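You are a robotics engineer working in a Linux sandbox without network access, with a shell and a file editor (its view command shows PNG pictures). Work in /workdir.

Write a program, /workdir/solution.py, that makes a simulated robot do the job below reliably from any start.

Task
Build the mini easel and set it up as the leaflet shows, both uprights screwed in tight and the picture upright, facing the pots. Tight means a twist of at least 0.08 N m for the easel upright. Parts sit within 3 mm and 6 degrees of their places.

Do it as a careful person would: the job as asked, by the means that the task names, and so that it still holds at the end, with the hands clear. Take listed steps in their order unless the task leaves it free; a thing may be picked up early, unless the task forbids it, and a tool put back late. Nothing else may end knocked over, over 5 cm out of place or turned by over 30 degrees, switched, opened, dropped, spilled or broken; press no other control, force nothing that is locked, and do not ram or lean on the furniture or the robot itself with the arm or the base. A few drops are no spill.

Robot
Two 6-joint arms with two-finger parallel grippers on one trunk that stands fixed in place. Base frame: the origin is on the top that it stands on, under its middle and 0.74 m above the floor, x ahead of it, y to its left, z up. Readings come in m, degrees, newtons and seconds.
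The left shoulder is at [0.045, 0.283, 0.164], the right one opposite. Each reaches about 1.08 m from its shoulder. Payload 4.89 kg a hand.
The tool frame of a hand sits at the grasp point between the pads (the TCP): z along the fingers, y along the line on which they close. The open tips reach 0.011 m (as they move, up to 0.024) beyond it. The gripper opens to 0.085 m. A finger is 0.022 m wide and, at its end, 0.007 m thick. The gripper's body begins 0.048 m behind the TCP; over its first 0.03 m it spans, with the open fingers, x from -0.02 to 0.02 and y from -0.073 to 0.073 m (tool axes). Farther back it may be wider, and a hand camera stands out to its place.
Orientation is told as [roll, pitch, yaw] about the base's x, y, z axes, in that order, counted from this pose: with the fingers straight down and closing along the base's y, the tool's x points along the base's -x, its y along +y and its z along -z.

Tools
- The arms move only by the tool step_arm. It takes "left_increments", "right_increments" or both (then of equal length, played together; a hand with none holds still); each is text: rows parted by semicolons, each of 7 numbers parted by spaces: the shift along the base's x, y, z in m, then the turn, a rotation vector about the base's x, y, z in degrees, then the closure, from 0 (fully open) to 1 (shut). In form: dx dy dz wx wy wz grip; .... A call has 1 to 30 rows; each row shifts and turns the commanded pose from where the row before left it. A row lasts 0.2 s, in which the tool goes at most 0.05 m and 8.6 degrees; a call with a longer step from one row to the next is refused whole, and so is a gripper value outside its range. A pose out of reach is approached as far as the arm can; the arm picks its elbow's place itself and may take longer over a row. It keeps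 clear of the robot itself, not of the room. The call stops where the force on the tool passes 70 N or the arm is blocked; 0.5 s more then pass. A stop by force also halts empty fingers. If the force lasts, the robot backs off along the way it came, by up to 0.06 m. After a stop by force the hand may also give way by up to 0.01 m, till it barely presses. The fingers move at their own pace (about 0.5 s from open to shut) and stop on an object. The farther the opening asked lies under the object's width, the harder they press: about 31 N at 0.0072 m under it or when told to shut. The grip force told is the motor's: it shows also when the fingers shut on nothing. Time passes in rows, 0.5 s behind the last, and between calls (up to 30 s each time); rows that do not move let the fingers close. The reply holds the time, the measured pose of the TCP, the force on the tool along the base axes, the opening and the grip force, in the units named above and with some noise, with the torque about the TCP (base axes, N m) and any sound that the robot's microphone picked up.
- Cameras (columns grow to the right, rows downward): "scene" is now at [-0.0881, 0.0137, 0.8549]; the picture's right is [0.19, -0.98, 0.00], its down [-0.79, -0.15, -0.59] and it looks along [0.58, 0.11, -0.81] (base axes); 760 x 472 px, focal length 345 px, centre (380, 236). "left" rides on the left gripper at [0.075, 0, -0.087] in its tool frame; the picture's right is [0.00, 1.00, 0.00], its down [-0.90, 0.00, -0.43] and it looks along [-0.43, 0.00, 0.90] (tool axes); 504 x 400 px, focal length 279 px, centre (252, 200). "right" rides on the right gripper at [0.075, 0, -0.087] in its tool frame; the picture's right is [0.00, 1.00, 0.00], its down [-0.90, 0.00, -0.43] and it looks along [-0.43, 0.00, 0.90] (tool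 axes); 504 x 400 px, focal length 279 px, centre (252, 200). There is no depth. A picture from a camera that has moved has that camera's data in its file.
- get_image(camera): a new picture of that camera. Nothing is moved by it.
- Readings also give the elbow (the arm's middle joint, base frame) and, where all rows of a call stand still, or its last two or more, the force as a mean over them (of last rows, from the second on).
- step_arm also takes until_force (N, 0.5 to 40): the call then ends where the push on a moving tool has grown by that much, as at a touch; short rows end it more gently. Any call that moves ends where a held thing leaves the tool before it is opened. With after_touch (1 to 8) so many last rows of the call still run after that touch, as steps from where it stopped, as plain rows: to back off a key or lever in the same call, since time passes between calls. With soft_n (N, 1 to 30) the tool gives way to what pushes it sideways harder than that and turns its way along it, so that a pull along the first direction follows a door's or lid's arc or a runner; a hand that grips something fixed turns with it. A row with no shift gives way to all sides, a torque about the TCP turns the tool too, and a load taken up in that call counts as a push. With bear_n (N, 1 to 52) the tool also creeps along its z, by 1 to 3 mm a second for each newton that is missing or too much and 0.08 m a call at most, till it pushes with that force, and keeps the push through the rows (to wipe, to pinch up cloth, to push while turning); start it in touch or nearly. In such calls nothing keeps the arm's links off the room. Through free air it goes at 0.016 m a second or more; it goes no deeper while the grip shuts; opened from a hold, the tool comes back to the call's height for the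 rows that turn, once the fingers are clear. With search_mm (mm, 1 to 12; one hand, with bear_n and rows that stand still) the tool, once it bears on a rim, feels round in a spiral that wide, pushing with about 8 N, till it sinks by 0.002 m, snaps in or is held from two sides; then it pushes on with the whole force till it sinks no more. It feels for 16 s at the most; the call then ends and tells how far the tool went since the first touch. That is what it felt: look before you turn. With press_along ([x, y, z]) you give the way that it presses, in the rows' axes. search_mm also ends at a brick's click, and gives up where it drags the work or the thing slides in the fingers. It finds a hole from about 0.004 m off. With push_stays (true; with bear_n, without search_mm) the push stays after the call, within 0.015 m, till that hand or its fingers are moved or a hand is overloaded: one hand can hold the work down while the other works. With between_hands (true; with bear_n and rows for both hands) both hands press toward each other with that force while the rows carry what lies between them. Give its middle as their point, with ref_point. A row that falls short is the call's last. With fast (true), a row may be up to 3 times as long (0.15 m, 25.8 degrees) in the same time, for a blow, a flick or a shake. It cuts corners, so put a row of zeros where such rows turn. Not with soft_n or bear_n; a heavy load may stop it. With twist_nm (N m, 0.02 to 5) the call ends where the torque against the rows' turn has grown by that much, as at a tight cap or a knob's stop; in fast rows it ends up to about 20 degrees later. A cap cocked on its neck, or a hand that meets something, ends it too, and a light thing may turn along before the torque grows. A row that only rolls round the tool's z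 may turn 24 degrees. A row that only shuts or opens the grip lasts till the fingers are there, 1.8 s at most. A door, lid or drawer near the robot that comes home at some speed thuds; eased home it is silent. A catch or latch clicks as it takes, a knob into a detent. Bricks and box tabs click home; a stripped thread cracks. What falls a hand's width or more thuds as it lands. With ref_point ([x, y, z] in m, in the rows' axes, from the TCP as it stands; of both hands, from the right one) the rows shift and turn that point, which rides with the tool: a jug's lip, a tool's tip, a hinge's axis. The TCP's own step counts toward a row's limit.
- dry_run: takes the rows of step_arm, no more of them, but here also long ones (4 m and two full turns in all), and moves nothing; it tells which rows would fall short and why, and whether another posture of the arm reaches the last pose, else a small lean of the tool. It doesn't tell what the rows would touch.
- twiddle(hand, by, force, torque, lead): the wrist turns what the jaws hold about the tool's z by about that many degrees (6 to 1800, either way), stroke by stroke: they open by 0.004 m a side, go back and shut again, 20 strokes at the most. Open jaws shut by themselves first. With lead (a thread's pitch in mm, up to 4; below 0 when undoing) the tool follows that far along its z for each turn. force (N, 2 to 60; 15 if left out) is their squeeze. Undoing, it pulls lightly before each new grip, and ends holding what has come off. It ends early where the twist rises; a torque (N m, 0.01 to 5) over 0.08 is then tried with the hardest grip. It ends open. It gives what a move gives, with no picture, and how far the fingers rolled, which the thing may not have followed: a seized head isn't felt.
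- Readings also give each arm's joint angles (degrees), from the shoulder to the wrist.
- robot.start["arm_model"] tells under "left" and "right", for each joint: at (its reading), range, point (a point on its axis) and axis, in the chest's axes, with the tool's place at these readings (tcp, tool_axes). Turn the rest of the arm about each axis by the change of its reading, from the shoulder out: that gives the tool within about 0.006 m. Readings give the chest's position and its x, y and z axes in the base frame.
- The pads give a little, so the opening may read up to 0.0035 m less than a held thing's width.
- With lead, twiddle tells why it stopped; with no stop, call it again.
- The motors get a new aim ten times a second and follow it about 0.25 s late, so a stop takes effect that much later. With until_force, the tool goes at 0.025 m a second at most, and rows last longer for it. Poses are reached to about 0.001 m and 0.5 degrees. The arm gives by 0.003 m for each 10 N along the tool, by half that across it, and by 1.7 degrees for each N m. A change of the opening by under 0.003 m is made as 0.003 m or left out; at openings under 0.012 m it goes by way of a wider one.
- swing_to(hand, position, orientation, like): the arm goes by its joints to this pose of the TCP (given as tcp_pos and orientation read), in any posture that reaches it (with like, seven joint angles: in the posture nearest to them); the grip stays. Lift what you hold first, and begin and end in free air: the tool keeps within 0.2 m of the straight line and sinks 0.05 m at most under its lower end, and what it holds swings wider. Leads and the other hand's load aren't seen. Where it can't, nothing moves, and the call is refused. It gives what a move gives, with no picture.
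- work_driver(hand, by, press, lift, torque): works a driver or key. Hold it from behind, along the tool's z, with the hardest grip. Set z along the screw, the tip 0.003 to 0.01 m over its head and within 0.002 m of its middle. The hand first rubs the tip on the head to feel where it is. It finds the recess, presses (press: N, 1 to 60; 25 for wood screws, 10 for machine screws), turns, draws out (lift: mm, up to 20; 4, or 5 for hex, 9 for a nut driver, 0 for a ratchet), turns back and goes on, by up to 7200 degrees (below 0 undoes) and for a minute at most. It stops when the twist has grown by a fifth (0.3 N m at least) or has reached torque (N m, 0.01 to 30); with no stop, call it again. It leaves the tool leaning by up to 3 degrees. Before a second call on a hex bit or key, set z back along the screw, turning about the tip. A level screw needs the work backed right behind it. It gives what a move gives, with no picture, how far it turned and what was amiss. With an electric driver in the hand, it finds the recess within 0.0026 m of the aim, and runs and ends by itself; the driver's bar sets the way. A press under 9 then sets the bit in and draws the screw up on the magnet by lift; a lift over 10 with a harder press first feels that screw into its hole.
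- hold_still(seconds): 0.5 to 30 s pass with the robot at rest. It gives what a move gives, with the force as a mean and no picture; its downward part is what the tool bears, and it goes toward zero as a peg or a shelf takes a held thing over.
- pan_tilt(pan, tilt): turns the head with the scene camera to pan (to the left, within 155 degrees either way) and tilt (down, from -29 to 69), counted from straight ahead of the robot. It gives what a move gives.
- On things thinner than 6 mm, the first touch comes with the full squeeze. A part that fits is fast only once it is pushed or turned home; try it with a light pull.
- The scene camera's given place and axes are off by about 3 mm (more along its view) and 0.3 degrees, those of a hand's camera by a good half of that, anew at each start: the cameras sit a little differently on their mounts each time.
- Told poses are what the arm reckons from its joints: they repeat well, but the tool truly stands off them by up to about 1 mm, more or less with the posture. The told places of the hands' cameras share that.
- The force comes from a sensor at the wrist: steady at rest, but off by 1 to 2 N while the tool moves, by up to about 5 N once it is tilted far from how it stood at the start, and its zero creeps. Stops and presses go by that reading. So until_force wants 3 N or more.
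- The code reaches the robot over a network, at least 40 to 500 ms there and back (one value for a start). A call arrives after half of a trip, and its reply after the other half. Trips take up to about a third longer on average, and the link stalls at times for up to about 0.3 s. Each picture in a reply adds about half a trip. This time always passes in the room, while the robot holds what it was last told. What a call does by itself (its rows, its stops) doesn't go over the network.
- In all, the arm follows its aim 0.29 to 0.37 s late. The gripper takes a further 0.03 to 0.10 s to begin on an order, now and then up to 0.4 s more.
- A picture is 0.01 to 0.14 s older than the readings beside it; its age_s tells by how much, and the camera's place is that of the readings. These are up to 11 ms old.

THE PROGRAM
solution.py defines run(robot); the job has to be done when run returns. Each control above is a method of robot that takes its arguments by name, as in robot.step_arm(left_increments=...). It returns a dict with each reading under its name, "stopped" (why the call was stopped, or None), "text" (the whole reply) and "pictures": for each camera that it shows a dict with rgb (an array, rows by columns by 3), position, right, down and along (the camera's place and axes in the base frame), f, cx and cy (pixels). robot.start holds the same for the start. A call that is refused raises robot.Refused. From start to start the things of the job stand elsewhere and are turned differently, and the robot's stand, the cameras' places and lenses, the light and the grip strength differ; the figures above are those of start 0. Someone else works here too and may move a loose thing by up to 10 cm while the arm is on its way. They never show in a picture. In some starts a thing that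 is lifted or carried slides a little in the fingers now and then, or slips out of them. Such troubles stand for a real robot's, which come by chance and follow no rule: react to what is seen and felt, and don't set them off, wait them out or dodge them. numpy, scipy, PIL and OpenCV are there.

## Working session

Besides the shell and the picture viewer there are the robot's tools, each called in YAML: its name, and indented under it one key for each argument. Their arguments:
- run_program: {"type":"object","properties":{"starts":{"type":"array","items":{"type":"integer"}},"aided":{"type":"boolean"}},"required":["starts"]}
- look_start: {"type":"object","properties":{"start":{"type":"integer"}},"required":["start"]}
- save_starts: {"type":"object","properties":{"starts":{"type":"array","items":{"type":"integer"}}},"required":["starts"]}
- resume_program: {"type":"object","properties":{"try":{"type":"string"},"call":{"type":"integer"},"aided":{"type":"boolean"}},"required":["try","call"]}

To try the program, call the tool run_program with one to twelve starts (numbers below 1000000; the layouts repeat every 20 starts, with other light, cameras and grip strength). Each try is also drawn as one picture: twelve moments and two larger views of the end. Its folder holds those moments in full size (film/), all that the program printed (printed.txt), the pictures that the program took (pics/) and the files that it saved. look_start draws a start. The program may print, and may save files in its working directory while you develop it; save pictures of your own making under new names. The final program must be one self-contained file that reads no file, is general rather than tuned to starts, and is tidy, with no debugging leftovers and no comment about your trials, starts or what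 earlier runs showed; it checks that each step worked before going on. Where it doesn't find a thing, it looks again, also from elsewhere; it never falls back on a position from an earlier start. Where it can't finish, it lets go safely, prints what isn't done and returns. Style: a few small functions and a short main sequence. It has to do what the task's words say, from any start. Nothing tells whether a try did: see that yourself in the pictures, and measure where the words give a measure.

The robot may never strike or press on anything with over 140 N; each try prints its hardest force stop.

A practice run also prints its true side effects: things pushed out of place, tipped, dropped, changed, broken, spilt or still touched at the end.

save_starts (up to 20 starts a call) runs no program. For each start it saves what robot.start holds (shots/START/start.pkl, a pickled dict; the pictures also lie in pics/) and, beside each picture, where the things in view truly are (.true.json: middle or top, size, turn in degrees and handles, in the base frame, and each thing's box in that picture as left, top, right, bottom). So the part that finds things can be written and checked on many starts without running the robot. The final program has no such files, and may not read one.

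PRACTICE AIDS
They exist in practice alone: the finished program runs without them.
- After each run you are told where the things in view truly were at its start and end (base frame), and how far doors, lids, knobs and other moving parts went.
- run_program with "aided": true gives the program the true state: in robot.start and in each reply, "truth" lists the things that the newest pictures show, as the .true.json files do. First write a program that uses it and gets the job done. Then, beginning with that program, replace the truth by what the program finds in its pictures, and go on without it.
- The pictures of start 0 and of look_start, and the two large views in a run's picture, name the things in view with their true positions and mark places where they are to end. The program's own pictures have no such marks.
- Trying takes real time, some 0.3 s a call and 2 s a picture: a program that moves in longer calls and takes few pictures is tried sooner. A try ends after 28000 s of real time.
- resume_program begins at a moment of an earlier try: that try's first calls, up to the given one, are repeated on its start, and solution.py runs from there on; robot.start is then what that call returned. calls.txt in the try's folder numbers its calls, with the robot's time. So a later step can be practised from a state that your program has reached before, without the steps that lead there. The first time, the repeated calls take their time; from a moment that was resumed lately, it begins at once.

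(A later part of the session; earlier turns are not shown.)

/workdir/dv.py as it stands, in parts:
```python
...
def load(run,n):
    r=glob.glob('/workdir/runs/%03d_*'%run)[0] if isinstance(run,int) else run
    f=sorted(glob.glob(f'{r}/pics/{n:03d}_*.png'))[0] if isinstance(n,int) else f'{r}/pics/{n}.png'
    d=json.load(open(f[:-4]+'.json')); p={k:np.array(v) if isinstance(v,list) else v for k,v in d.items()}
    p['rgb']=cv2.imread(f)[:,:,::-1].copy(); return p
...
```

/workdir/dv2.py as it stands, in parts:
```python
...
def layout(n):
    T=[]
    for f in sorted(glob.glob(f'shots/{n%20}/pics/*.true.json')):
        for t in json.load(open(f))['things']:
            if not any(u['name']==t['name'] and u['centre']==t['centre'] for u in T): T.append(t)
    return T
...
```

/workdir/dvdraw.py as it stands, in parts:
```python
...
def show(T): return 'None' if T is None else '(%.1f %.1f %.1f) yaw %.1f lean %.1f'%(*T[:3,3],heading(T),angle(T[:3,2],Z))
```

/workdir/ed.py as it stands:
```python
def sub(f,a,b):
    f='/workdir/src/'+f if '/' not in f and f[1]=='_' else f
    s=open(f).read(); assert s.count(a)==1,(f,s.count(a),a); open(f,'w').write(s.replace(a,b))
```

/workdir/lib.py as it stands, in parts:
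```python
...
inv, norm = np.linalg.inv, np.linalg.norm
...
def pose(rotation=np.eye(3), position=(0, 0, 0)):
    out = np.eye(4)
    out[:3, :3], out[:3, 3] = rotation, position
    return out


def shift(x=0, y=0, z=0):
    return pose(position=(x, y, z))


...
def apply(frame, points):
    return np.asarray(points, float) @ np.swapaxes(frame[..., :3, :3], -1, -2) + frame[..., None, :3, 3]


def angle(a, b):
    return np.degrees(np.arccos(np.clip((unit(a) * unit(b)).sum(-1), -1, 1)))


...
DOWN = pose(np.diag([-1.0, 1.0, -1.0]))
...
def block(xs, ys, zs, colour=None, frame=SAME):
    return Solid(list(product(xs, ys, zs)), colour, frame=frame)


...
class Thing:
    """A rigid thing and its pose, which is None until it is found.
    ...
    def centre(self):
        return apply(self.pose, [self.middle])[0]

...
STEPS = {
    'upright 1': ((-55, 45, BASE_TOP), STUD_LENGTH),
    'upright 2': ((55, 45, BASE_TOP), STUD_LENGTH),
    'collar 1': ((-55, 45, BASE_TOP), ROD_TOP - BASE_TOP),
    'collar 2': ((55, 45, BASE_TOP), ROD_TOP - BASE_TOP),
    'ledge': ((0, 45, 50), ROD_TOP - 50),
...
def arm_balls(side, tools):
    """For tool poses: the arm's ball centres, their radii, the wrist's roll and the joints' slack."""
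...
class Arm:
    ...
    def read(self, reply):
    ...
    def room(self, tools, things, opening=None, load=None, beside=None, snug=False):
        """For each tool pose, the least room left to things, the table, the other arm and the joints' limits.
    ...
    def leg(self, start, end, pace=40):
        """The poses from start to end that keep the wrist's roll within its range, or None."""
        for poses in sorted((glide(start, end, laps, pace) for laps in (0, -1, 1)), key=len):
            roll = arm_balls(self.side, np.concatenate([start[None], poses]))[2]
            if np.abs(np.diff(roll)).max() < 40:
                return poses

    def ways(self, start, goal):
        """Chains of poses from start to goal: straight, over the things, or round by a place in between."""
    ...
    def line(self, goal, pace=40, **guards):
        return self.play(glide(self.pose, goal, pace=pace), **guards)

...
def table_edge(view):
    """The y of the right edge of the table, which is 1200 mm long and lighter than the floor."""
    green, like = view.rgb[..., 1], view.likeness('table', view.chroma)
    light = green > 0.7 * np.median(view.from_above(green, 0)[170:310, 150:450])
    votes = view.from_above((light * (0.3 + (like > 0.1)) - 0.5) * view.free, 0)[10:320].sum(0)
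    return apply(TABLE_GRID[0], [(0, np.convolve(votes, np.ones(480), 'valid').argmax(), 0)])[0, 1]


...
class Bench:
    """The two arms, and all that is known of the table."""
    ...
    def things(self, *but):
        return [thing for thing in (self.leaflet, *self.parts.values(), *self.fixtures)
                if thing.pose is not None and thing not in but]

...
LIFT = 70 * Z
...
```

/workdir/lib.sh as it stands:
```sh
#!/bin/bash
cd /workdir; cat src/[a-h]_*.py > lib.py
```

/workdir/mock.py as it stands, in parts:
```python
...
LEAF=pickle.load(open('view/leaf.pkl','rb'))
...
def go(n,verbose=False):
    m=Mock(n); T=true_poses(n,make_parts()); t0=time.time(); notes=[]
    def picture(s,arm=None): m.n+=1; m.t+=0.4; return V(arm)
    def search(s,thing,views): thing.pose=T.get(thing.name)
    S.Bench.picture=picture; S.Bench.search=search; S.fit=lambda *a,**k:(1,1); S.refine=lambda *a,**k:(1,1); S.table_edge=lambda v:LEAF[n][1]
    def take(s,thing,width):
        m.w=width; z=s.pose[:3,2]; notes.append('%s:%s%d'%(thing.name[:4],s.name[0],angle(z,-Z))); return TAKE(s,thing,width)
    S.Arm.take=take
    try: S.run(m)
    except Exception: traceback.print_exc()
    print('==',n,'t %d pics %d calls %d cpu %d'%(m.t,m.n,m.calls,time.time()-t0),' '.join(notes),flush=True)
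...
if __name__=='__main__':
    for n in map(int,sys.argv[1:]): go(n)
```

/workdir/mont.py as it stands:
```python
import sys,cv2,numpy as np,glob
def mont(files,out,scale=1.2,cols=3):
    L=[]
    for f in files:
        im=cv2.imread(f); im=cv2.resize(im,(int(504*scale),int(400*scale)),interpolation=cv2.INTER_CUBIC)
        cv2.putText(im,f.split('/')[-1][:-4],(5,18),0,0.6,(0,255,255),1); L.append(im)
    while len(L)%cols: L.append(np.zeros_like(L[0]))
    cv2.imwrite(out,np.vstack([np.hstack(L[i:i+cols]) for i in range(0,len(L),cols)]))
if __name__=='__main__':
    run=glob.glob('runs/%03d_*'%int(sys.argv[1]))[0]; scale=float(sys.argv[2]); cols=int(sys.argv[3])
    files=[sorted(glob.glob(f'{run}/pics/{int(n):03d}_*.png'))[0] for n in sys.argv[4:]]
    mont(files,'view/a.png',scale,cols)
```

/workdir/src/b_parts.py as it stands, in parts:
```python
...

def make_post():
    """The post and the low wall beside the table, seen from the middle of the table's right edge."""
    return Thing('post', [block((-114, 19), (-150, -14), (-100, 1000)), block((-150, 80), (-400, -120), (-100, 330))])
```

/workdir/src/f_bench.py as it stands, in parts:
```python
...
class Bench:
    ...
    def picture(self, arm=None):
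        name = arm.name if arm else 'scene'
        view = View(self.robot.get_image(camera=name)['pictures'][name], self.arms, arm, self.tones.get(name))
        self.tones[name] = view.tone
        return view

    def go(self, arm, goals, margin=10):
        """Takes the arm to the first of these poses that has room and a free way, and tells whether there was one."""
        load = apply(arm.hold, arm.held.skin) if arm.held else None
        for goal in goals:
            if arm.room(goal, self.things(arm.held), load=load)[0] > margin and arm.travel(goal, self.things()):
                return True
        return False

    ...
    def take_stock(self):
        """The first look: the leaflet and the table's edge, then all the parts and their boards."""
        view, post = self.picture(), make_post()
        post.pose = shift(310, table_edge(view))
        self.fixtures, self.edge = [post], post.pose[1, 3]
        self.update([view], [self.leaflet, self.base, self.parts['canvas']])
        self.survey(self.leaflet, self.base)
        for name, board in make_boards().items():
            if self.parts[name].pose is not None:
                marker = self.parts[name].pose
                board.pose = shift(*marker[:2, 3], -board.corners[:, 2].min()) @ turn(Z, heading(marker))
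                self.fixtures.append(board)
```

View /workdir/view/room0.png

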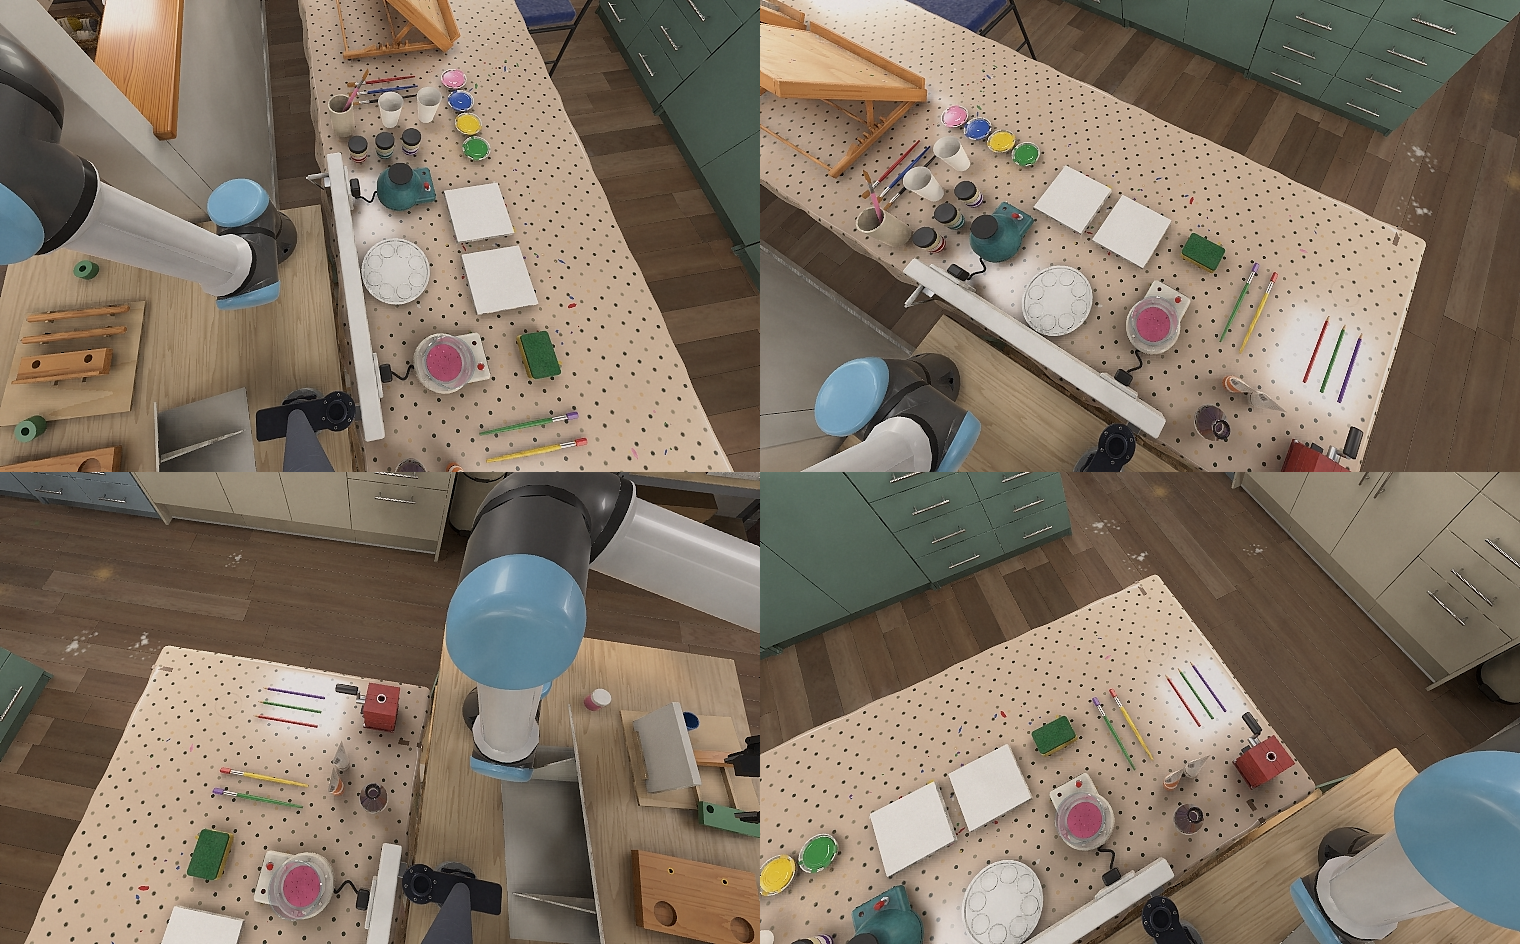

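View /workdir/view/room5.png

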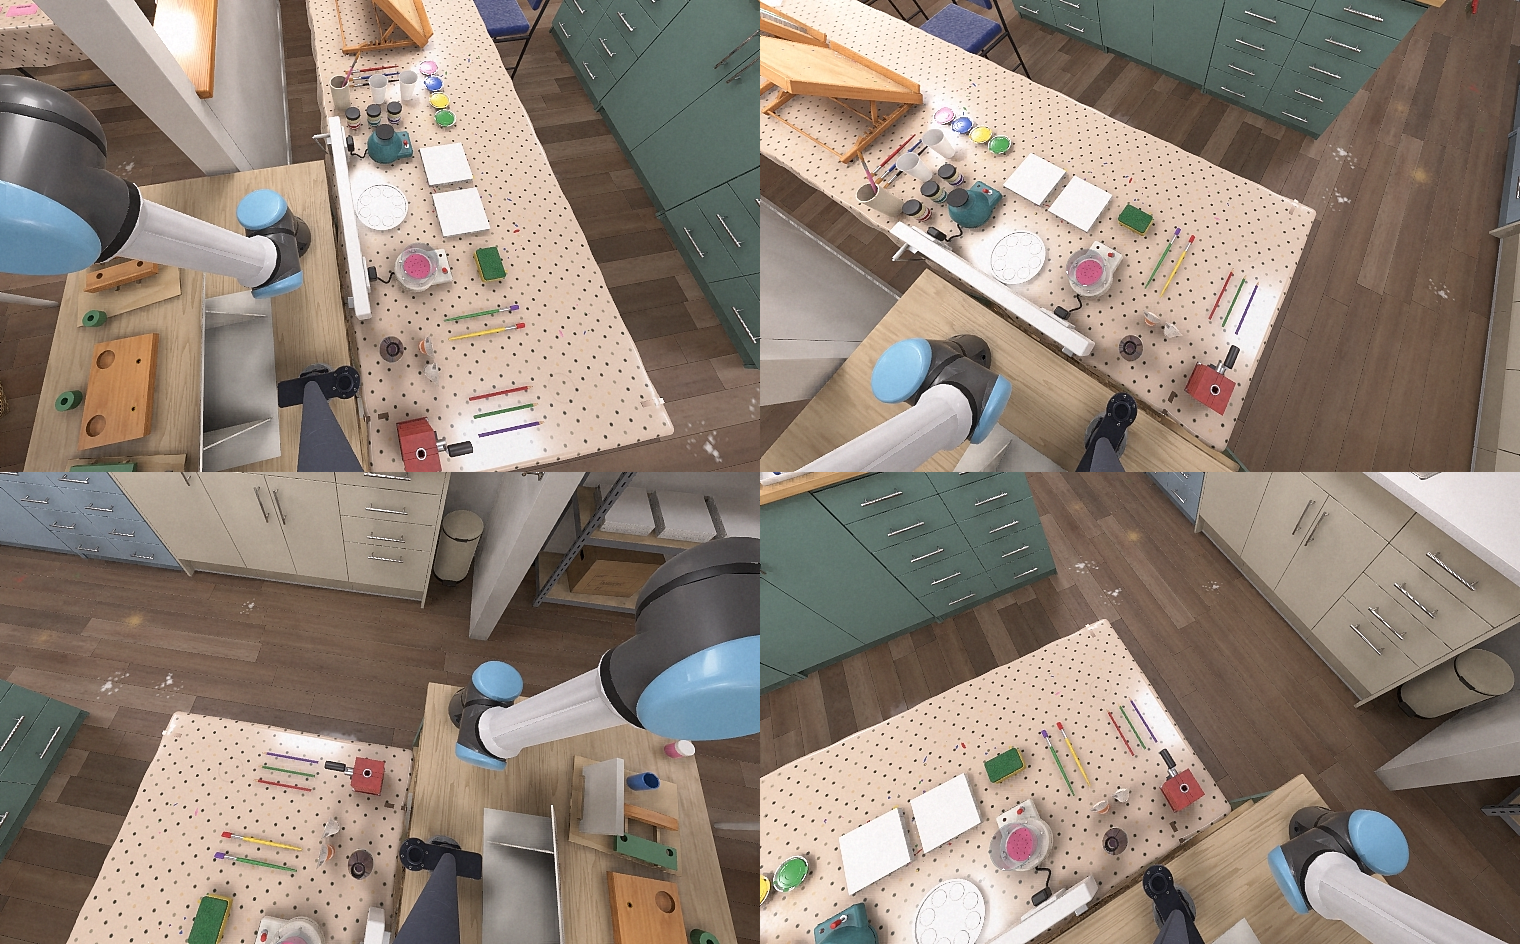

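```bash
cd /workdir && cat dv2.py dvdraw.py ed.py m.sh; python3 - <<'E'
import json,numpy as np
def ray(s,n,u,v):
    j=json.load(open(f'runs/019_start{s}/pics/{n:03d}_scene.json')); 
    j=j.get('camera',j)
    return 1000*np.array(j['position']), (u-j['cx'])/j['f']*np.array(j['right'])+(v-j['cy'])/j['f']*np.array(j['down'])+np.array(j['along'])
for s,pts in ((0,[(2,328,155),(2,364,440),(2,383,438),(4,145,268),(4,395,430)]),(5,[(2,332,120),(2,356,318),(4,134,230),(4,325,355)])):
    for n,u,v in pts:
        o,d=ray(s,n,u,v)
        print(s,n,o.round(),[ (o+d*(z-o[2])/d[2]).round() for z in (150,200)])
E
```

```text
import json,glob,pickle,cv2,numpy as np,re
import lib as S
from lib import *
np.set_printoptions(precision=2,suppress=True,linewidth=150)
CAM=pose(np.column_stack([[0,1,0],unit(np.array([-0.9,0,-0.43])),unit(np.array([-0.43,0,0.9]))]),(75,0,-87))
class FakeArm:
    def __init__(s,name): s.name=name; s.side=1 if name=='left' else -1; s.mount=np.eye(4); s.opening=85; s.pose=None
    balls=Arm.balls
def pic(f):
    d=json.load(open(f[:-4]+'.json')); d['rgb']=cv2.imread(f)[:,:,::-1].copy(); return d
def load_run(r,openings={}):
    arms={n:FakeArm(n) for n in ('left','right')}
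    fs=sorted(glob.glob(r+'/pics/*.png')); out={}
    for n in arms: arms[n].pose=camera_pose(pic(r+f'/pics/000_{n}.png'))@inv(CAM)
    for f in fs:
        k=f.split('/')[-1][:-4]; n=k.split('_')[1]; d=pic(f)
        if n in arms: arms[n].pose=camera_pose(d)@inv(CAM); arms[n].opening=openings.get(int(k[:3]),85)
        v=View(d,list(arms.values()),arms.get(n)); v.key=k; v.tool=arms[n].pose if n in arms else None; out[k]=v
    return out,arms
def layout(n):
    T=[]
    for f in sorted(glob.glob(f'shots/{n%20}/pics/*.true.json')):
        for t in json.load(open(f))['things']:
            if not any(u['name']==t['name'] and u['centre']==t['centre'] for u in T): T.append(t)
    return T
exec(open('/workdir/dvdraw.py').read())
def draw(view,things,scale=2,edges=True,mask=True,only=None):
    im=cv2.resize(view.rgb[:,:,::-1].astype(np.uint8),None,fx=scale,fy=scale,interpolation=cv2.INTER_CUBIC)
    if mask:
        cs,_=cv2.findContours(cv2.resize(view.free,None,fx=scale,fy=scale,interpolation=0),cv2.RETR_LIST,cv2.CHAIN_APPROX_NONE); cv2.drawContours(im,cs,-1,(255,0,255),1)
    things=[t for t in things if t.pose is not None and None not in t.colours]
    for t in only or things:
        s=outline(view,t,things)
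        if s:
            px=view.project(s[0])[0]
            if edges: off,cl=find_edges(view,px,s[1],s[2],3)
            for i,p in enumerate(px):
                c=(0,255,255)
                if edges: c=(0,255,0) if abs(off[i])<0.7 and cl[i]>0.075 else (0,255,255) if abs(off[i])<1.5 and cl[i]>0.075 else (0,0,255)
                cv2.circle(im,tuple((((p+0.5)*scale-0.5)*8).round().astype(int)),int(5*min(scale,2)),c,-1,cv2.LINE_AA,3)
    cv2.putText(im,getattr(view,'key',''),(5,18),0,0.6,(0,255,255),1)
    return im
def grid(L,cols,out='view/a.png'):
    h=max(i.shape[0] for i in L); w=max(i.shape[1] for i in L); L=[np.pad(i,((0,h-i.shape[0]),(0,w-i.shape[1]),(0,0))) for i in L]
    while len(L)%cols: L.append(0*L[0])
    cv2.imwrite(out,np.vstack([np.hstack(L[i:i+cols]) for i in range(0,len(L),cols)]))
def show(T): return 'None' if T is None else '(%.1f %.1f %.1f) yaw %.1f lean %.1f'%(*T[:3,3],heading(T),angle(T[:3,2],Z))
def sub(f,a,b):
    f='/workdir/src/'+f if '/' not in f and f[1]=='_' else f
    s=open(f).read(); assert s.count(a)==1,(f,s.count(a),a); open(f,'w').write(s.replace(a,b))
#!/bin/bash
# m.sh run scale cols [from] [count]
r=$(printf "%03d" $1); python3 mont.py $1 $2 $3 $(ls runs/${r}_*/pics | grep png | grep -v ^000 | cut -c1-3 | tail -n +${4:-1} | head -${5:-12})
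0 2 [-170.  -55.  838.] [array([-130., -543.,  150.]), array([-133., -507.,  200.])]
0 2 [-170.  -55.  838.] [array([-123.,   51.,  150.]), array([-126.,   43.,  200.])]
0 2 [-170.  -55.  838.] [array([-156.,   54.,  150.]), array([-157.,   46.,  200.])]
0 4 [-208.  -28.  838.] [array([-137., -547.,  150.]), array([-142., -510.,  200.])]
0 4 [-208.  -28.  838.] [array([-137.,   43.,  150.]), array([-143.,   38.,  200.])]
5 2 [-170.  -55.  838.] [array([-137., -717.,  150.]), array([-140., -669.,  200.])]
5 2 [-170.  -55.  838.] [array([-126., -128.,  150.]), array([-129., -123.,  200.])]
5 4 [-208.  -28.  838.] [array([-136., -721.,  150.]), array([-141., -671.,  200.])]
5 4 [-208.  -28.  838.] [array([-135., -126.,  150.]), array([-140., -119.,  200.])]
```

```bash
cd /workdir && python3 - <<'E'
from ed import sub
sub('b_parts.py','''def make_post():
    """The post and the low wall beside the table, seen from the middle of the table's right edge."""
    return Thing('post', [block((-114, 19), (-150, -14), (-100, 1000)), block((-150, 80), (-400, -120), (-100, 330))])
''','''def make_room():
    """The post and the low wall beside the table and the socket bar behind it; y counts from the table's right edge."""
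    return [Thing('post', [block((196, 329), (-150, -14), (-100, 1000), 'white'), block((160, 390), (-400, -120), (-100, 330), 'white')]),
            Thing('bar', [block((-180, -134), (0, 750), (0, 250))])]
''')
sub('f_bench.py','''        view, post = self.picture(), make_post()
        post.pose = shift(310, table_edge(view))
        self.fixtures, self.edge = [post], post.pose[1, 3]
''','''        view = self.picture()
        self.fixtures, self.edge = make_room(), table_edge(view)
        for fixture in self.fixtures:
            fixture.pose = shift(y=self.edge)
''')
s=open('mock.py').read()
s=s.replace("S.table_edge=lambda v:LEAF[n][1]","S.table_edge=lambda v:LEAF[n][1]\n    S.find_socket=lambda b,a,h:(a.line(h),True)[1]\n    if 'nomove' in sys.argv: S.cramped=lambda b:False")
s=s.replace("for n in map(int,sys.argv[1:]): go(n)","for n in sys.argv[1:]:\n        if n.isdigit(): go(int(n))")
open('mock.py','w').write(s)
E
./lib.sh; (python3 mock.py nomove 0 1 2 3 4 5 6 7 8 9 > view/mA.txt 2>&1 & python3 mock.py nomove 10 11 12 13 14 15 16 17 18 19 > view/mB.txt 2>&1; wait); cat view/mA.txt view/mB.txt | uniq -c | cut -c1-200
```

```text
      5 install: no grasp of the canvas has room
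      1 Not done: canvas, clamp, crest, beaker, tub
      1 == 0 t 604 pics 66 calls 124 cpu 11 upri:r0 upri:l44 upri:r0 upri:l45 coll:r55 coll:r55 ledg:r0
      5 install: no grasp of the upright 1 has room
      1 Not done: upright 1, upright 2, collar 1, collar 2, ledge, canvas, clamp, crest, beaker, tub
      1 == 1 t 104 pics 32 calls 25 cpu 2 
      1 == 2 t 761 pics 74 calls 194 cpu 12 upri:r15 upri:l44 upri:r0 upri:l45 coll:r54 coll:l54 ledg:r0 canv:l0 clam:l0 cres:l0 beak:l30 tub:l29
      5 install: no grasp of the upright 1 has room
      1 Not done: upright 1, upright 2, collar 1, collar 2, ledge, canvas, clamp, crest, beaker, tub
      1 == 3 t 131 pics 32 calls 29 cpu 2 
      1 == 4 t 757 pics 74 calls 192 cpu 14 upri:r0 upri:l44 upri:r0 upri:l45 coll:l54 coll:r54 ledg:r0 canv:l0 clam:l8 cres:l0 beak:l29 tub:l29
      5 install: no grasp of the upright 1 has room
      1 Not done: upright 1, upright 2, collar 1, collar 2, ledge, canvas, clamp, crest, beaker, tub
      1 == 5 t 108 pics 32 calls 25 cpu 1 
      5 install: no grasp of the upright 1 has room
      1 Not done: upright 1, upright 2, collar 1, collar 2, ledge, canvas, clamp, crest, beaker, tub
      1 == 6 t 111 pics 32 calls 25 cpu 5 
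      5 install: no grasp of the collar 2 has room
      1 Not done: collar 2, ledge, canvas, clamp, crest, beaker, tub
      1 == 7 t 483 pics 54 calls 88 cpu 13 upri:r0 upri:l44 upri:r0 upri:l45 coll:r55
      5 install: no grasp of the upright 1 has room
      1 Not done: upright 1, upright 2, collar 1, collar 2, ledge, canvas, clamp, crest, beaker, tub
      1 == 8 t 122 pics 32 calls 28 cpu 2 
      5 install: the right arm has no free way
      1 Not done: collar 2, ledge, canvas, clamp, crest, beaker, tub
      1 == 9 t 410 pics 44 calls 71 cpu 58 upri:r0 upri:l44 upri:r0 upri:l45 coll:r55
      1 == 10 t 752 pics 74 calls 191 cpu 15 upri:r15 upri:l45 upri:r14 upri:l45 coll:r55 coll:r55 ledg:r0 canv:l0 clam:l8 cres:l0 beak:l29 tub:l44
      1 == 11 t 788 pics 74 calls 198 cpu 15 upri:r0 upri:l44 upri:r0 upri:l44 coll:r55 coll:r55 ledg:r0 canv:l0 clam:l8 cres:l0 beak:l15 tub:l30
      5 install: no grasp of the upright 1 has room
      1 Not done: upright 1, upright 2, collar 1, collar 2, ledge, canvas, clamp, crest, beaker, tub
      1 == 12 t 112 pics 32 calls 25 cpu 5 
      1 == 13 t 747 pics 74 calls 191 cpu 13 upri:r0 upri:l45 upri:r0 upri:l45 coll:l55 coll:r65 ledg:r0 canv:l0 clam:l8 cres:l0 beak:l29 tub:l30
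      5 install: no grasp of the upright 1 has room
      1 Not done: upright 1, upright 2, collar 1, collar 2, ledge, canvas, clamp, crest, beaker, tub
      1 == 14 t 107 pics 32 calls 25 cpu 2 
      5 calibrate: the right arm has no free way
      1 Not done: upright 1, upright 2, collar 1, collar 2, ledge, canvas, clamp, crest, beaker, tub
      1 == 15 t 23 pics 19 calls 4 cpu 0 
      5 install: no grasp of the crest has room
      1 Not done: crest, beaker, tub
      1 == 16 t 706 pics 78 calls 160 cpu 12 upri:r0 upri:l44 upri:r0 upri:l44 coll:r54 coll:r55 ledg:r0 canv:l0 clam:r8
      5 install: no grasp of the upright 1 has room
      1 Not done: upright 1, upright 2, collar 1, collar 2, ledge, canvas, clamp, crest, beaker, tub
      1 == 17 t 107 pics 32 calls 25 cpu 2 
      5 install: no grasp of the upright 1 has room
      1 Not done: upright 1, upright 2, collar 1, collar 2, ledge, canvas, clamp, crest, beaker, tub
      1 == 18 t 122 pics 32 calls 28 cpu 2 
      5 install: no grasp of the crest has room
      1 Not done: crest, beaker, tub
      1 == 19 t 692 pics 78 calls 157 cpu 10 upri:r0 upri:l44 upri:r0 upri:l45 coll:r54 coll:r55 ledg:r0 canv:l0 clam:l0
```

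```bash
cd /workdir && cat > mk2.sh <<'E'
#!/bin/bash
# mock on the given layouts (default all), two at a time
cd /workdir; ./lib.sh; L=${@:-$(seq 0 19)}; rm -f view/m_*.txt
echo $L | tr ' ' '\n' | OMP_NUM_THREADS=1 OPENBLAS_NUM_THREADS=1 xargs -P2 -I{} sh -c 'python3 mock.py $MOCK {} > view/m_{}.txt 2>&1'
for n in $L; do uniq -c view/m_$n.txt | sed 's/^ *1 //' | cut -c1-220; done
E
chmod +x mk2.sh; time ./mk2.sh; python3 - <<'E'
import pickle,numpy as np
from dv2 import *
L=pickle.load(open('view/leaf.pkl','rb'))
for n in range(20):
    T={t['name']:t for t in layout(n)}
    b=[t for k,t in T.items() if 'base' in k][0]
    print(n,show(L[n][0]),'edge',L[n][1],'base',(1000*np.array(b['centre'])).round(),b['yaw'])
E
```

```text
== 0 t 797 pics 78 calls 207 cpu 14 leaf:l29 upri:r0 upri:l44 upri:r0 upri:l44 coll:r54 coll:r55 ledg:r0 canv:l0 clam:l0 cres:l0 beak:l29 tub:l45 leaf:l30
== 1 t 816 pics 78 calls 210 cpu 15 leaf:l29 upri:r0 upri:l45 upri:r0 upri:l45 coll:r65 coll:r54 ledg:r0 canv:l0 clam:l8 cres:l0 beak:l15 tub:l30 leaf:l30
== 2 t 820 pics 78 calls 212 cpu 13 leaf:l29 upri:r0 upri:l44 upri:r0 upri:l45 coll:r55 coll:l54 ledg:r0 canv:l0 clam:l0 cres:l0 beak:l15 tub:l30 leaf:l29
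== 3 t 785 pics 78 calls 207 cpu 13 leaf:l29 upri:r0 upri:l44 upri:r0 upri:l45 coll:r54 coll:r54 ledg:r0 canv:l0 clam:l9 cres:l0 beak:l29 tub:l29 leaf:l29
== 4 t 757 pics 74 calls 192 cpu 13 upri:r0 upri:l44 upri:r0 upri:l45 coll:l54 coll:r54 ledg:r0 canv:l0 clam:l8 cres:l0 beak:l29 tub:l29
== 5 t 811 pics 78 calls 207 cpu 15 leaf:l29 upri:r0 upri:l44 upri:r0 upri:l44 coll:r55 coll:r55 ledg:r0 canv:l0 clam:l0 cres:l0 beak:l15 tub:l30 leaf:l30
== 6 t 810 pics 78 calls 210 cpu 13 leaf:l29 upri:r0 upri:l44 upri:r0 upri:l44 coll:r54 coll:r54 ledg:r0 canv:l0 clam:l0 cres:l0 beak:l29 tub:l45 leaf:l29
      5 install: no grasp of the collar 2 has room
Not done: collar 2, ledge, canvas, clamp, crest, beaker, tub
== 7 t 483 pics 54 calls 88 cpu 9 upri:r0 upri:l44 upri:r0 upri:l45 coll:r55
== 8 t 804 pics 78 calls 209 cpu 14 leaf:l29 upri:r0 upri:l45 upri:r0 upri:l44 coll:r65 coll:r54 ledg:r0 canv:l0 clam:l0 cres:l0 beak:l14 tub:l30 leaf:l30
      5 install: the right arm has no free way
Not done: collar 2, ledge, canvas, clamp, crest, beaker, tub
== 9 t 410 pics 44 calls 71 cpu 64 upri:r0 upri:l44 upri:r0 upri:l45 coll:r55
== 10 t 827 pics 78 calls 211 cpu 18 leaf:l29 upri:r0 upri:l44 upri:r0 upri:l45 coll:r64 coll:r55 ledg:r0 canv:l0 clam:l8 cres:l0 beak:l14 tub:l15 leaf:l30
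== 11 t 788 pics 74 calls 198 cpu 14 upri:r0 upri:l44 upri:r0 upri:l44 coll:r55 coll:r55 ledg:r0 canv:l0 clam:l8 cres:l0 beak:l15 tub:l30
== 12 t 785 pics 78 calls 205 cpu 14 leaf:l29 upri:r0 upri:l44 upri:r0 upri:l44 coll:r65 coll:r54 ledg:r0 canv:l0 clam:l0 cres:l0 beak:l29 tub:l30 leaf:l29
== 13 t 747 pics 74 calls 191 cpu 13 upri:r0 upri:l45 upri:r0 upri:l45 coll:l55 coll:r65 ledg:r0 canv:l0 clam:l8 cres:l0 beak:l29 tub:l30
      5 install: no grasp of the collar 1 has room
Not done: collar 1, collar 2, ledge, canvas, clamp, crest, beaker, tub
== 14 t 428 pics 50 calls 77 cpu 8 leaf:l29 upri:r0 upri:l44 upri:r0 upri:l45
== 15 t 779 pics 78 calls 205 cpu 15 leaf:l29 upri:r0 upri:l45 upri:r0 upri:l45 coll:l55 coll:r55 ledg:r0 canv:l0 clam:l0 cres:l0 beak:l15 tub:l30 leaf:l29
== 16 t 783 pics 78 calls 205 cpu 14 leaf:l29 upri:r0 upri:l44 upri:r0 upri:l44 coll:r54 coll:r54 ledg:r0 canv:l0 clam:l8 cres:l0 beak:l29 tub:l30 leaf:l29
== 17 t 822 pics 78 calls 211 cpu 16 leaf:l29 upri:r0 upri:l44 upri:r0 upri:l44 coll:r54 coll:r55 ledg:r0 canv:l0 clam:l0 cres:l0 beak:l29 tub:l30 leaf:l29
      5 install: no grasp of the ledge has room
Not done: ledge, canvas, clamp, crest, beaker, tub
== 18 t 544 pics 62 calls 113 cpu 8 leaf:l29 upri:r0 upri:l45 upri:r0 upri:l44 coll:r55 coll:r54
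== 19 t 808 pics 78 calls 210 cpu 15 leaf:l29 upri:r0 upri:l44 upri:r0 upri:l44 coll:r54 coll:l55 ledg:r0 canv:l0 clam:l0 cres:l0 beak:l29 tub:l29 leaf:l29
0 (200.2 145.4 -0.0) yaw 95.6 lean 0.0 edge -500.0 base [508.  68.  13.] -1.0
1 (205.4 -99.3 0.0) yaw 96.5 lean 0.0 edge -652.5 base [507. -22.  13.] 88.0
2 (195.5 -65.0 0.0) yaw 97.8 lean 0.0 edge -602.5 base [512. -12.  13.] 100.0
3 (212.8 -50.9 0.0) yaw 90.0 lean 0.0 edge -647.5 base [449. -59.  13.] 99.0
4 (214.2 -16.8 0.0) yaw 96.1 lean 0.0 edge -597.5 base [444.   6.  13.] 90.0
5 (205.9 -67.9 -0.0) yaw 91.7 lean 0.0 edge -700.0 base [498. -80.  13.] 91.0
6 (179.8 -79.6 0.0) yaw 93.6 lean 0.0 edge -655.0 base [444. -48.  13.] 92.0
7 (209.5 -30.3 0.0) yaw 93.1 lean 0.0 edge -592.5 base [512. -18.  13.] 95.0
8 (211.9 -109.9 -0.0) yaw 93.5 lean 0.0 edge -707.5 base [ 495. -100.   13.] 90.0
9 (235.1 3.6 0.0) yaw 85.6 lean 0.0 edge -607.5 base [475. -22.  13.] -88.0
10 (195.7 -63.1 -0.0) yaw 99.7 lean 0.0 edge -652.5 base [554. -33.  13.] 66.0
11 (187.4 -2.1 -0.0) yaw 87.8 lean 0.0 edge -652.5 base [495. -59.  13.] 93.0
12 (192.8 -61.9 0.0) yaw 84.7 lean 0.0 edge -645.0 base [454. -53.  13.] 91.0
13 (210.4 -60.9 0.0) yaw 98.0 lean 0.0 edge -597.5 base [452.  34.  13.] -99.0
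14 (206.1 -43.6 0.0) yaw 88.4 lean 0.0 edge -650.0 base [453. -49.  13.] -87.0
15 (167.3 76.2 0.0) yaw 92.2 lean 0.0 edge -547.5 base [454.  60.  13.] -86.0
16 (188.2 98.2 0.0) yaw 85.5 lean 0.0 edge -545.0 base [492.  41.  13.] 89.0
17 (195.9 -53.2 0.0) yaw 90.6 lean 0.0 edge -595.0 base [488.  14.  13.] 89.0
18 (216.7 -96.7 0.0) yaw 92.0 lean 0.0 edge -705.0 base [ 475. -111.   13.] 33.0
19 (211.6 54.8 0.0) yaw 91.6 lean 0.0 edge -545.0 base [503.  79.  13.] 92.0
real	2m52.826s
user	5m29.211s
sys	0m4.592s
```

```bash
cd /workdir && cat > diag.py <<'E'
import mock,sys
from mock import *
def why(bench,arm,part,tool,way,opening):
    steps=np.array([shift(*way*s) for s in np.linspace(0,1,int(norm(way)/30)+2)]); tools=steps@tool
    r={t.name:arm.room(tools,[t],opening,beside=shift(0,-arm.side*900,600)@DOWN,snug=True).min() for t in bench.things(part)}
    r['slack']=3*arm_balls(arm.side,tools)[3].min(); r['none']=arm.room(tools,[],opening,beside=arm.other.home,snug=True).min()
    k=sorted(r,key=r.get)[:2]; return ' '.join('%s %.0f'%(a,r[a]) for a in k)
PP=S.plan_pick
def top(bench,name):
    im=np.full((800,1500,3),255,np.uint8); f=lambda p:np.c_[750-p[:,1],760-p[:,0]].astype(np.int32)
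    for t in bench.things():
        for s in t.solids: cv2.polylines(im,[cv2.convexHull(f(apply(t.pose,s.corners)))],True,(0,0,0),1)
        cv2.putText(im,t.name,tuple(f(t.centre()[None])[0].tolist()),0,0.45,(0,0,255),1)
    cv2.imwrite(name,im)
def pp(bench,part):
    try: return PP(bench,part)
    except NoRoom:
        top(bench,'view/top%s.png'%sys.argv[1]); print(part.name,show(part.pose))
        for arm in bench.arms:
            for tool,width in part.grasps:
                place,height=STEPS[part.name]; tools=bench.base.pose@shift(*place)@part.twins@tool; way=(height+30)*Z
                rm=[arm.room(np.array([shift(*way*s) for s in np.linspace(0,1,9)])@t,bench.things(part),width+14,beside=arm.other.home,snug=True).min() for t in tools]
                pk=part.pose@part.twins@tool
                rp=[arm.room(np.array([shift(*LIFT*s) for s in np.linspace(0,1,4)])@t,bench.things(part),width+10,beside=arm.other.home,snug=True).min() for t in pk]
                print(arm.name,'tilt %.0f'%angle(tool[:3,2],-Z),'| place',why(bench,arm,part,tools[np.argmax(rm)],way,width+14),'| pick',why(bench,arm,part,pk[np.argmax(rp)],LIFT,width+10))
        sys.exit()
S.plan_pick=pp
RE=S.Bench.reach
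def re_(s,arm,goals,margin=10):
    try: return RE(s,arm,goals,margin)
    except NoRoom:
        top(s,'view/top%s.png'%sys.argv[1]); print('reach fails',sys._getframe(1).f_code.co_name,arm.name,arm.held and arm.held.name,show(arm.pose),arm_balls(arm.side,arm.pose[None])[2:])
        for g in list(goals)[:3]: print(show(g),arm_balls(arm.side,g[None])[2:],why(s,arm,arm.held,g,0*Z,arm.width))
        sys.exit()
S.Bench.reach=re_
mock.go(int(sys.argv[1]))
E
(python3 diag.py 7; python3 diag.py 9) > view/d1.txt 2>&1 & (python3 diag.py 14; python3 diag.py 18) > view/d2.txt 2>&1; wait; cat view/d1.txt view/d2.txt; python3 -c "
import cv2,numpy as np
L=[cv2.resize(cv2.imread(f'view/top{n}.png')[:,150:],None,fx=.62,fy=.62,interpolation=cv2.INTER_AREA) for n in (7,9,14,18)]
cv2.imwrite('view/a.png',np.vstack([np.hstack(L[:2]),np.hstack(L[2:])]))"
```

```text
collar 2 (653.0 9.0 0.0) yaw 105.0 lean 0.0
left tilt 55 | place upright 2 10 base 17 | pick tub -2 leaflet 15
left tilt 65 | place base 14 upright 2 28 | pick tub -2 leaflet 7
left tilt 55 | place upright 2 10 base 25 | pick tub -1 leaflet 24
left tilt 65 | place base 18 upright 2 28 | pick tub -2 leaflet 11
right tilt 55 | place upright 1 -1 collar 1 9 | pick upright 1 -44 tub -6
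right tilt 65 | place collar 1 -8 upright 1 -6 | pick upright 1 -37 leaflet -22
right tilt 55 | place upright 1 -1 upright 2 10 | pick upright 1 -39 tub -2
right tilt 65 | place upright 1 -6 collar 1 -4 | pick upright 1 -32 leaflet -18
reach fails look right None (518.0 121.8 79.8) yaw -90.0 lean 140.0 (array([-35.11]), array([25.37]))
(641.9 -87.3 107.4) yaw -120.0 lean 165.0 (array([-44.72]), array([57.32])) upright 2 32 leaflet 40
(647.7 -93.1 107.4) yaw -150.0 lean 165.0 (array([-13.25]), array([64.49])) leaflet 40 base 40
(634.0 -85.2 107.4) yaw -90.0 lean 165.0 (array([-76.36]), array([53.4])) upright 2 34 leaflet 40
collar 1 (530.0 -511.0 0.0) yaw -86.0 lean 0.0
left tilt 55 | place upright 1 10 leaflet 12 | pick leaflet -157 upright 2 -66
left tilt 65 | place base 14 board 18 | pick leaflet -167 upright 1 -148
left tilt 55 | place upright 1 10 leaflet 14 | pick leaflet -154 upright 2 -66
left tilt 65 | place base 18 board 21 | pick leaflet -164 upright 1 -148
right tilt 55 | place upright 2 -1 upright 1 10 | pick leaflet 15 base 15
right tilt 65 | place upright 2 -1 leaflet 3 | pick leaflet 7 base 7
right tilt 55 | place none -1 upright 1 4 | pick leaflet 24 base 24
right tilt 65 | place upright 2 -1 leaflet 5 | pick leaflet 11 base 11
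ledge (493.2 -385.0 19.5) yaw -179.0 lean 0.0
left tilt 0 | place upright 2 2 upright 1 6 | pick none -33 leaflet -26
left tilt 0 | place upright 1 2 upright 2 6 | pick none -33 leaflet -26
right tilt 0 | place upright 2 2 upright 1 6 | pick leaflet -0 base -0
right tilt 0 | place leaflet -0 base -0 | pick leaflet 40 base 40
```

View /workdir/view/a.png

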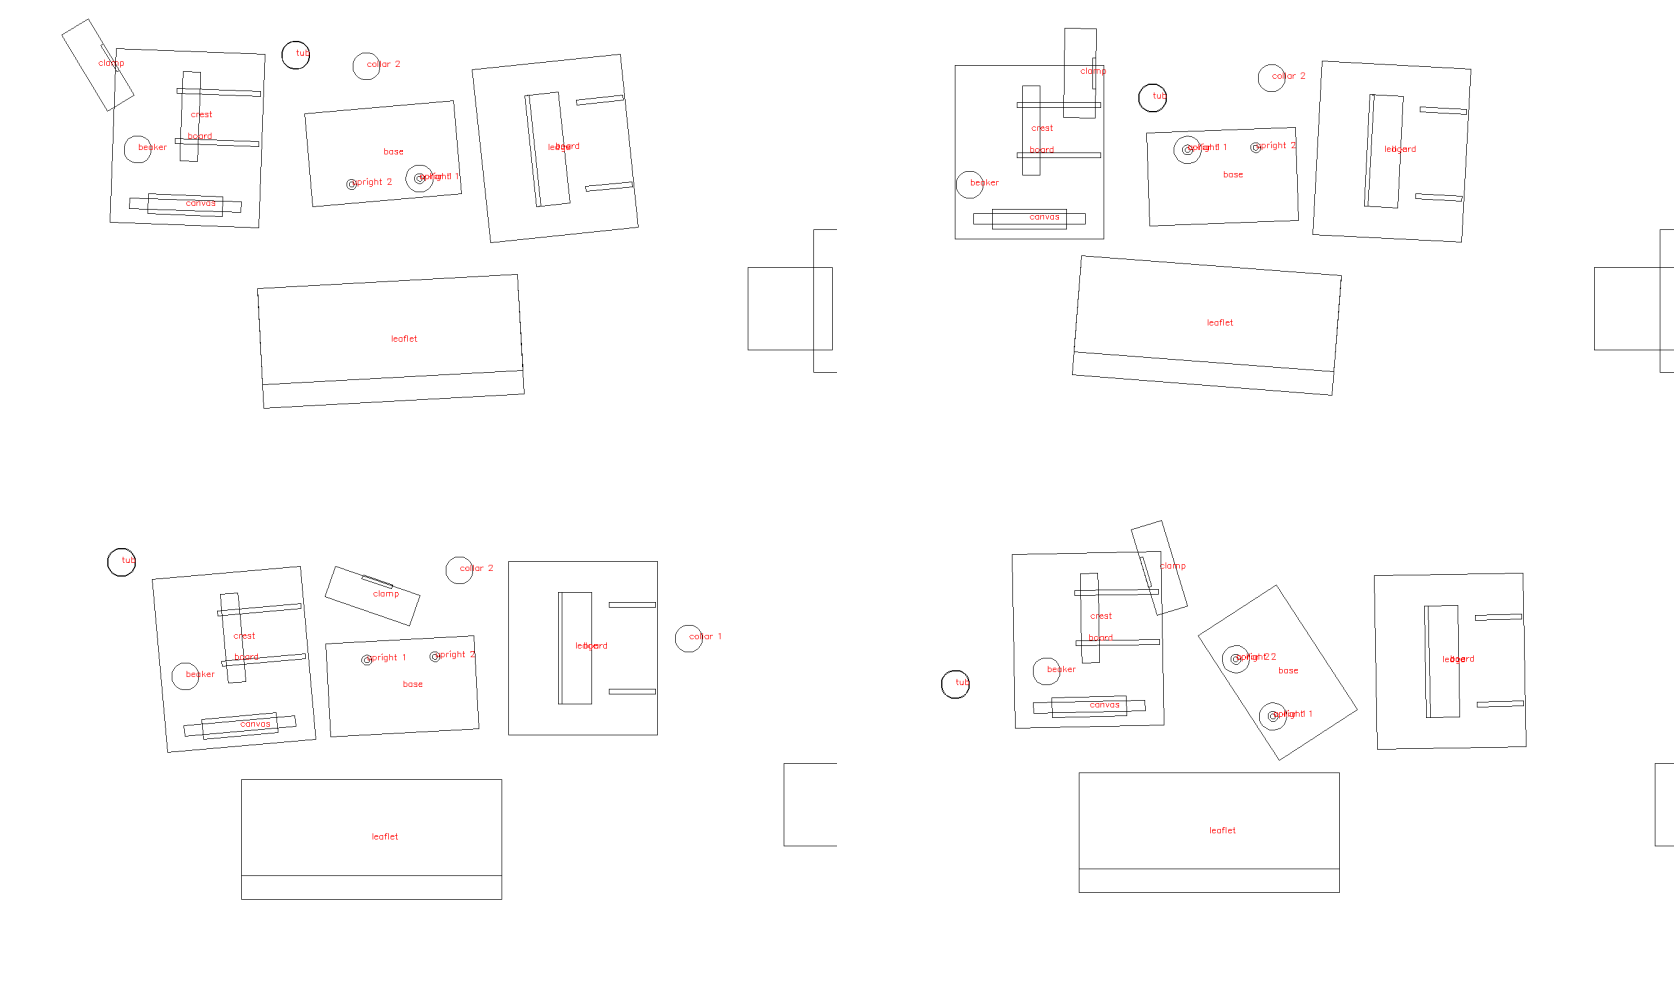

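```bash
cd /workdir && cat >> diag.py <<'E'
E
python3 - <<'E'
s=open('diag.py').read()
s=s.replace("        sys.exit()\nS.Bench.reach","""        g=list(goals)[0]
        for way in list(arm.ways(arm.pose,g))[:12]:
            pairs=[(a,b) for a,b in zip(way,way[1:]) if not np.allclose(a,b)]; legs=[arm.leg(a,b,15) for a,b in pairs]
            out=[]
            for l in legs:
                if l is None: out.append('None'); continue
                r=arm.room(l,s.things(arm.held)); i=r.argmin(); out.append('%.0f@%s %s'%(r[i],l[i][:3,3].round(),why(s,arm,arm.held,l[i],0*Z,arm.width)))
            print(out)
        sys.exit()
S.Bench.reach""")
open('diag.py','w').write(s)
E
python3 diag.py 9
```

```text
reach fails look right None (518.0 121.8 79.8) yaw -90.0 lean 140.0 (array([-35.11]), array([25.37]))
(641.9 -87.3 107.4) yaw -120.0 lean 165.0 (array([-44.72]), array([57.32])) upright 2 32 leaflet 40
(647.7 -93.1 107.4) yaw -150.0 lean 165.0 (array([-13.25]), array([64.49])) leaflet 40 base 40
(634.0 -85.2 107.4) yaw -90.0 lean 165.0 (array([-76.36]), array([53.4])) upright 2 34 leaflet 40
['-10@[576.  23.  93.] upright 1 -10 upright 2 30']
['-6@[518. 122. 125.] none -6 bar 35', '-10@[576.  23. 125.] upright 1 -10 upright 2 30', '32@[642. -87. 122.] upright 2 32 leaflet 40']
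['-42@[518. 122. 170.] none -42 bar 35', '-46@[525. 109. 170.] none -46 leaflet 40', '32@[642. -87. 166.] upright 2 32 leaflet 40']
['-60@[518. 122. 210.] none -60 leaflet 21', '-60@[520. 118. 215.] none -60 leaflet 24', '32@[642. -87. 174.] upright 2 32 leaflet 40']
['-60@[518. 122. 204.] none -60 leaflet 24', '-51@[520. 118. 260.] none -51 leaflet -2', '32@[642. -87. 177.] upright 2 32 leaflet 40']
['-60@[518. 122. 206.] none -60 leaflet 23', '-33@[525. 109. 305.] leaflet -33 none -24', '32@[642. -87. 178.] upright 2 32 leaflet 40']
['-70@[518. 122. 350.] leaflet -70 base -70', '-64@[520. 118. 350.] leaflet -64 base -64', '32@[642. -87. 179.] upright 2 32 leaflet 40']
['-104@[518. 122. 395.] leaflet -104 base -104', '-99@[520. 118. 395.] leaflet -99 base -99', '32@[642. -87. 179.] upright 2 32 leaflet 40']
['-142@[518. 122. 440.] leaflet -142 base -142', '-137@[520. 118. 440.] leaflet -137 base -137', '32@[642. -87. 180.] upright 2 32 leaflet 40']
['-181@[518. 122. 485.] leaflet -181 base -181', '-177@[520. 118. 485.] leaflet -177 base -177', '32@[642. -87. 180.] upright 2 32 leaflet 40']
['-6@[518. 122. 125.] none -6 bar 35', '-20@[543.  57. 125.] upright 1 -20 leaflet 38', '-5@[ 630. -120.  125.] upright 2 -5 leaflet 40', '32@[642. -87. 122.] upright 2 32 leaflet 40']
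['-6@[518. 122. 125.] none -6 bar 35', '-23@[546.  47. 125.] upright 1 -23 leaflet 40', '-8@[ 632. -115.  125.] upright 2 -8 leaflet 40', '32@[642. -87. 122.] upright 2 32 leaflet 40']
```

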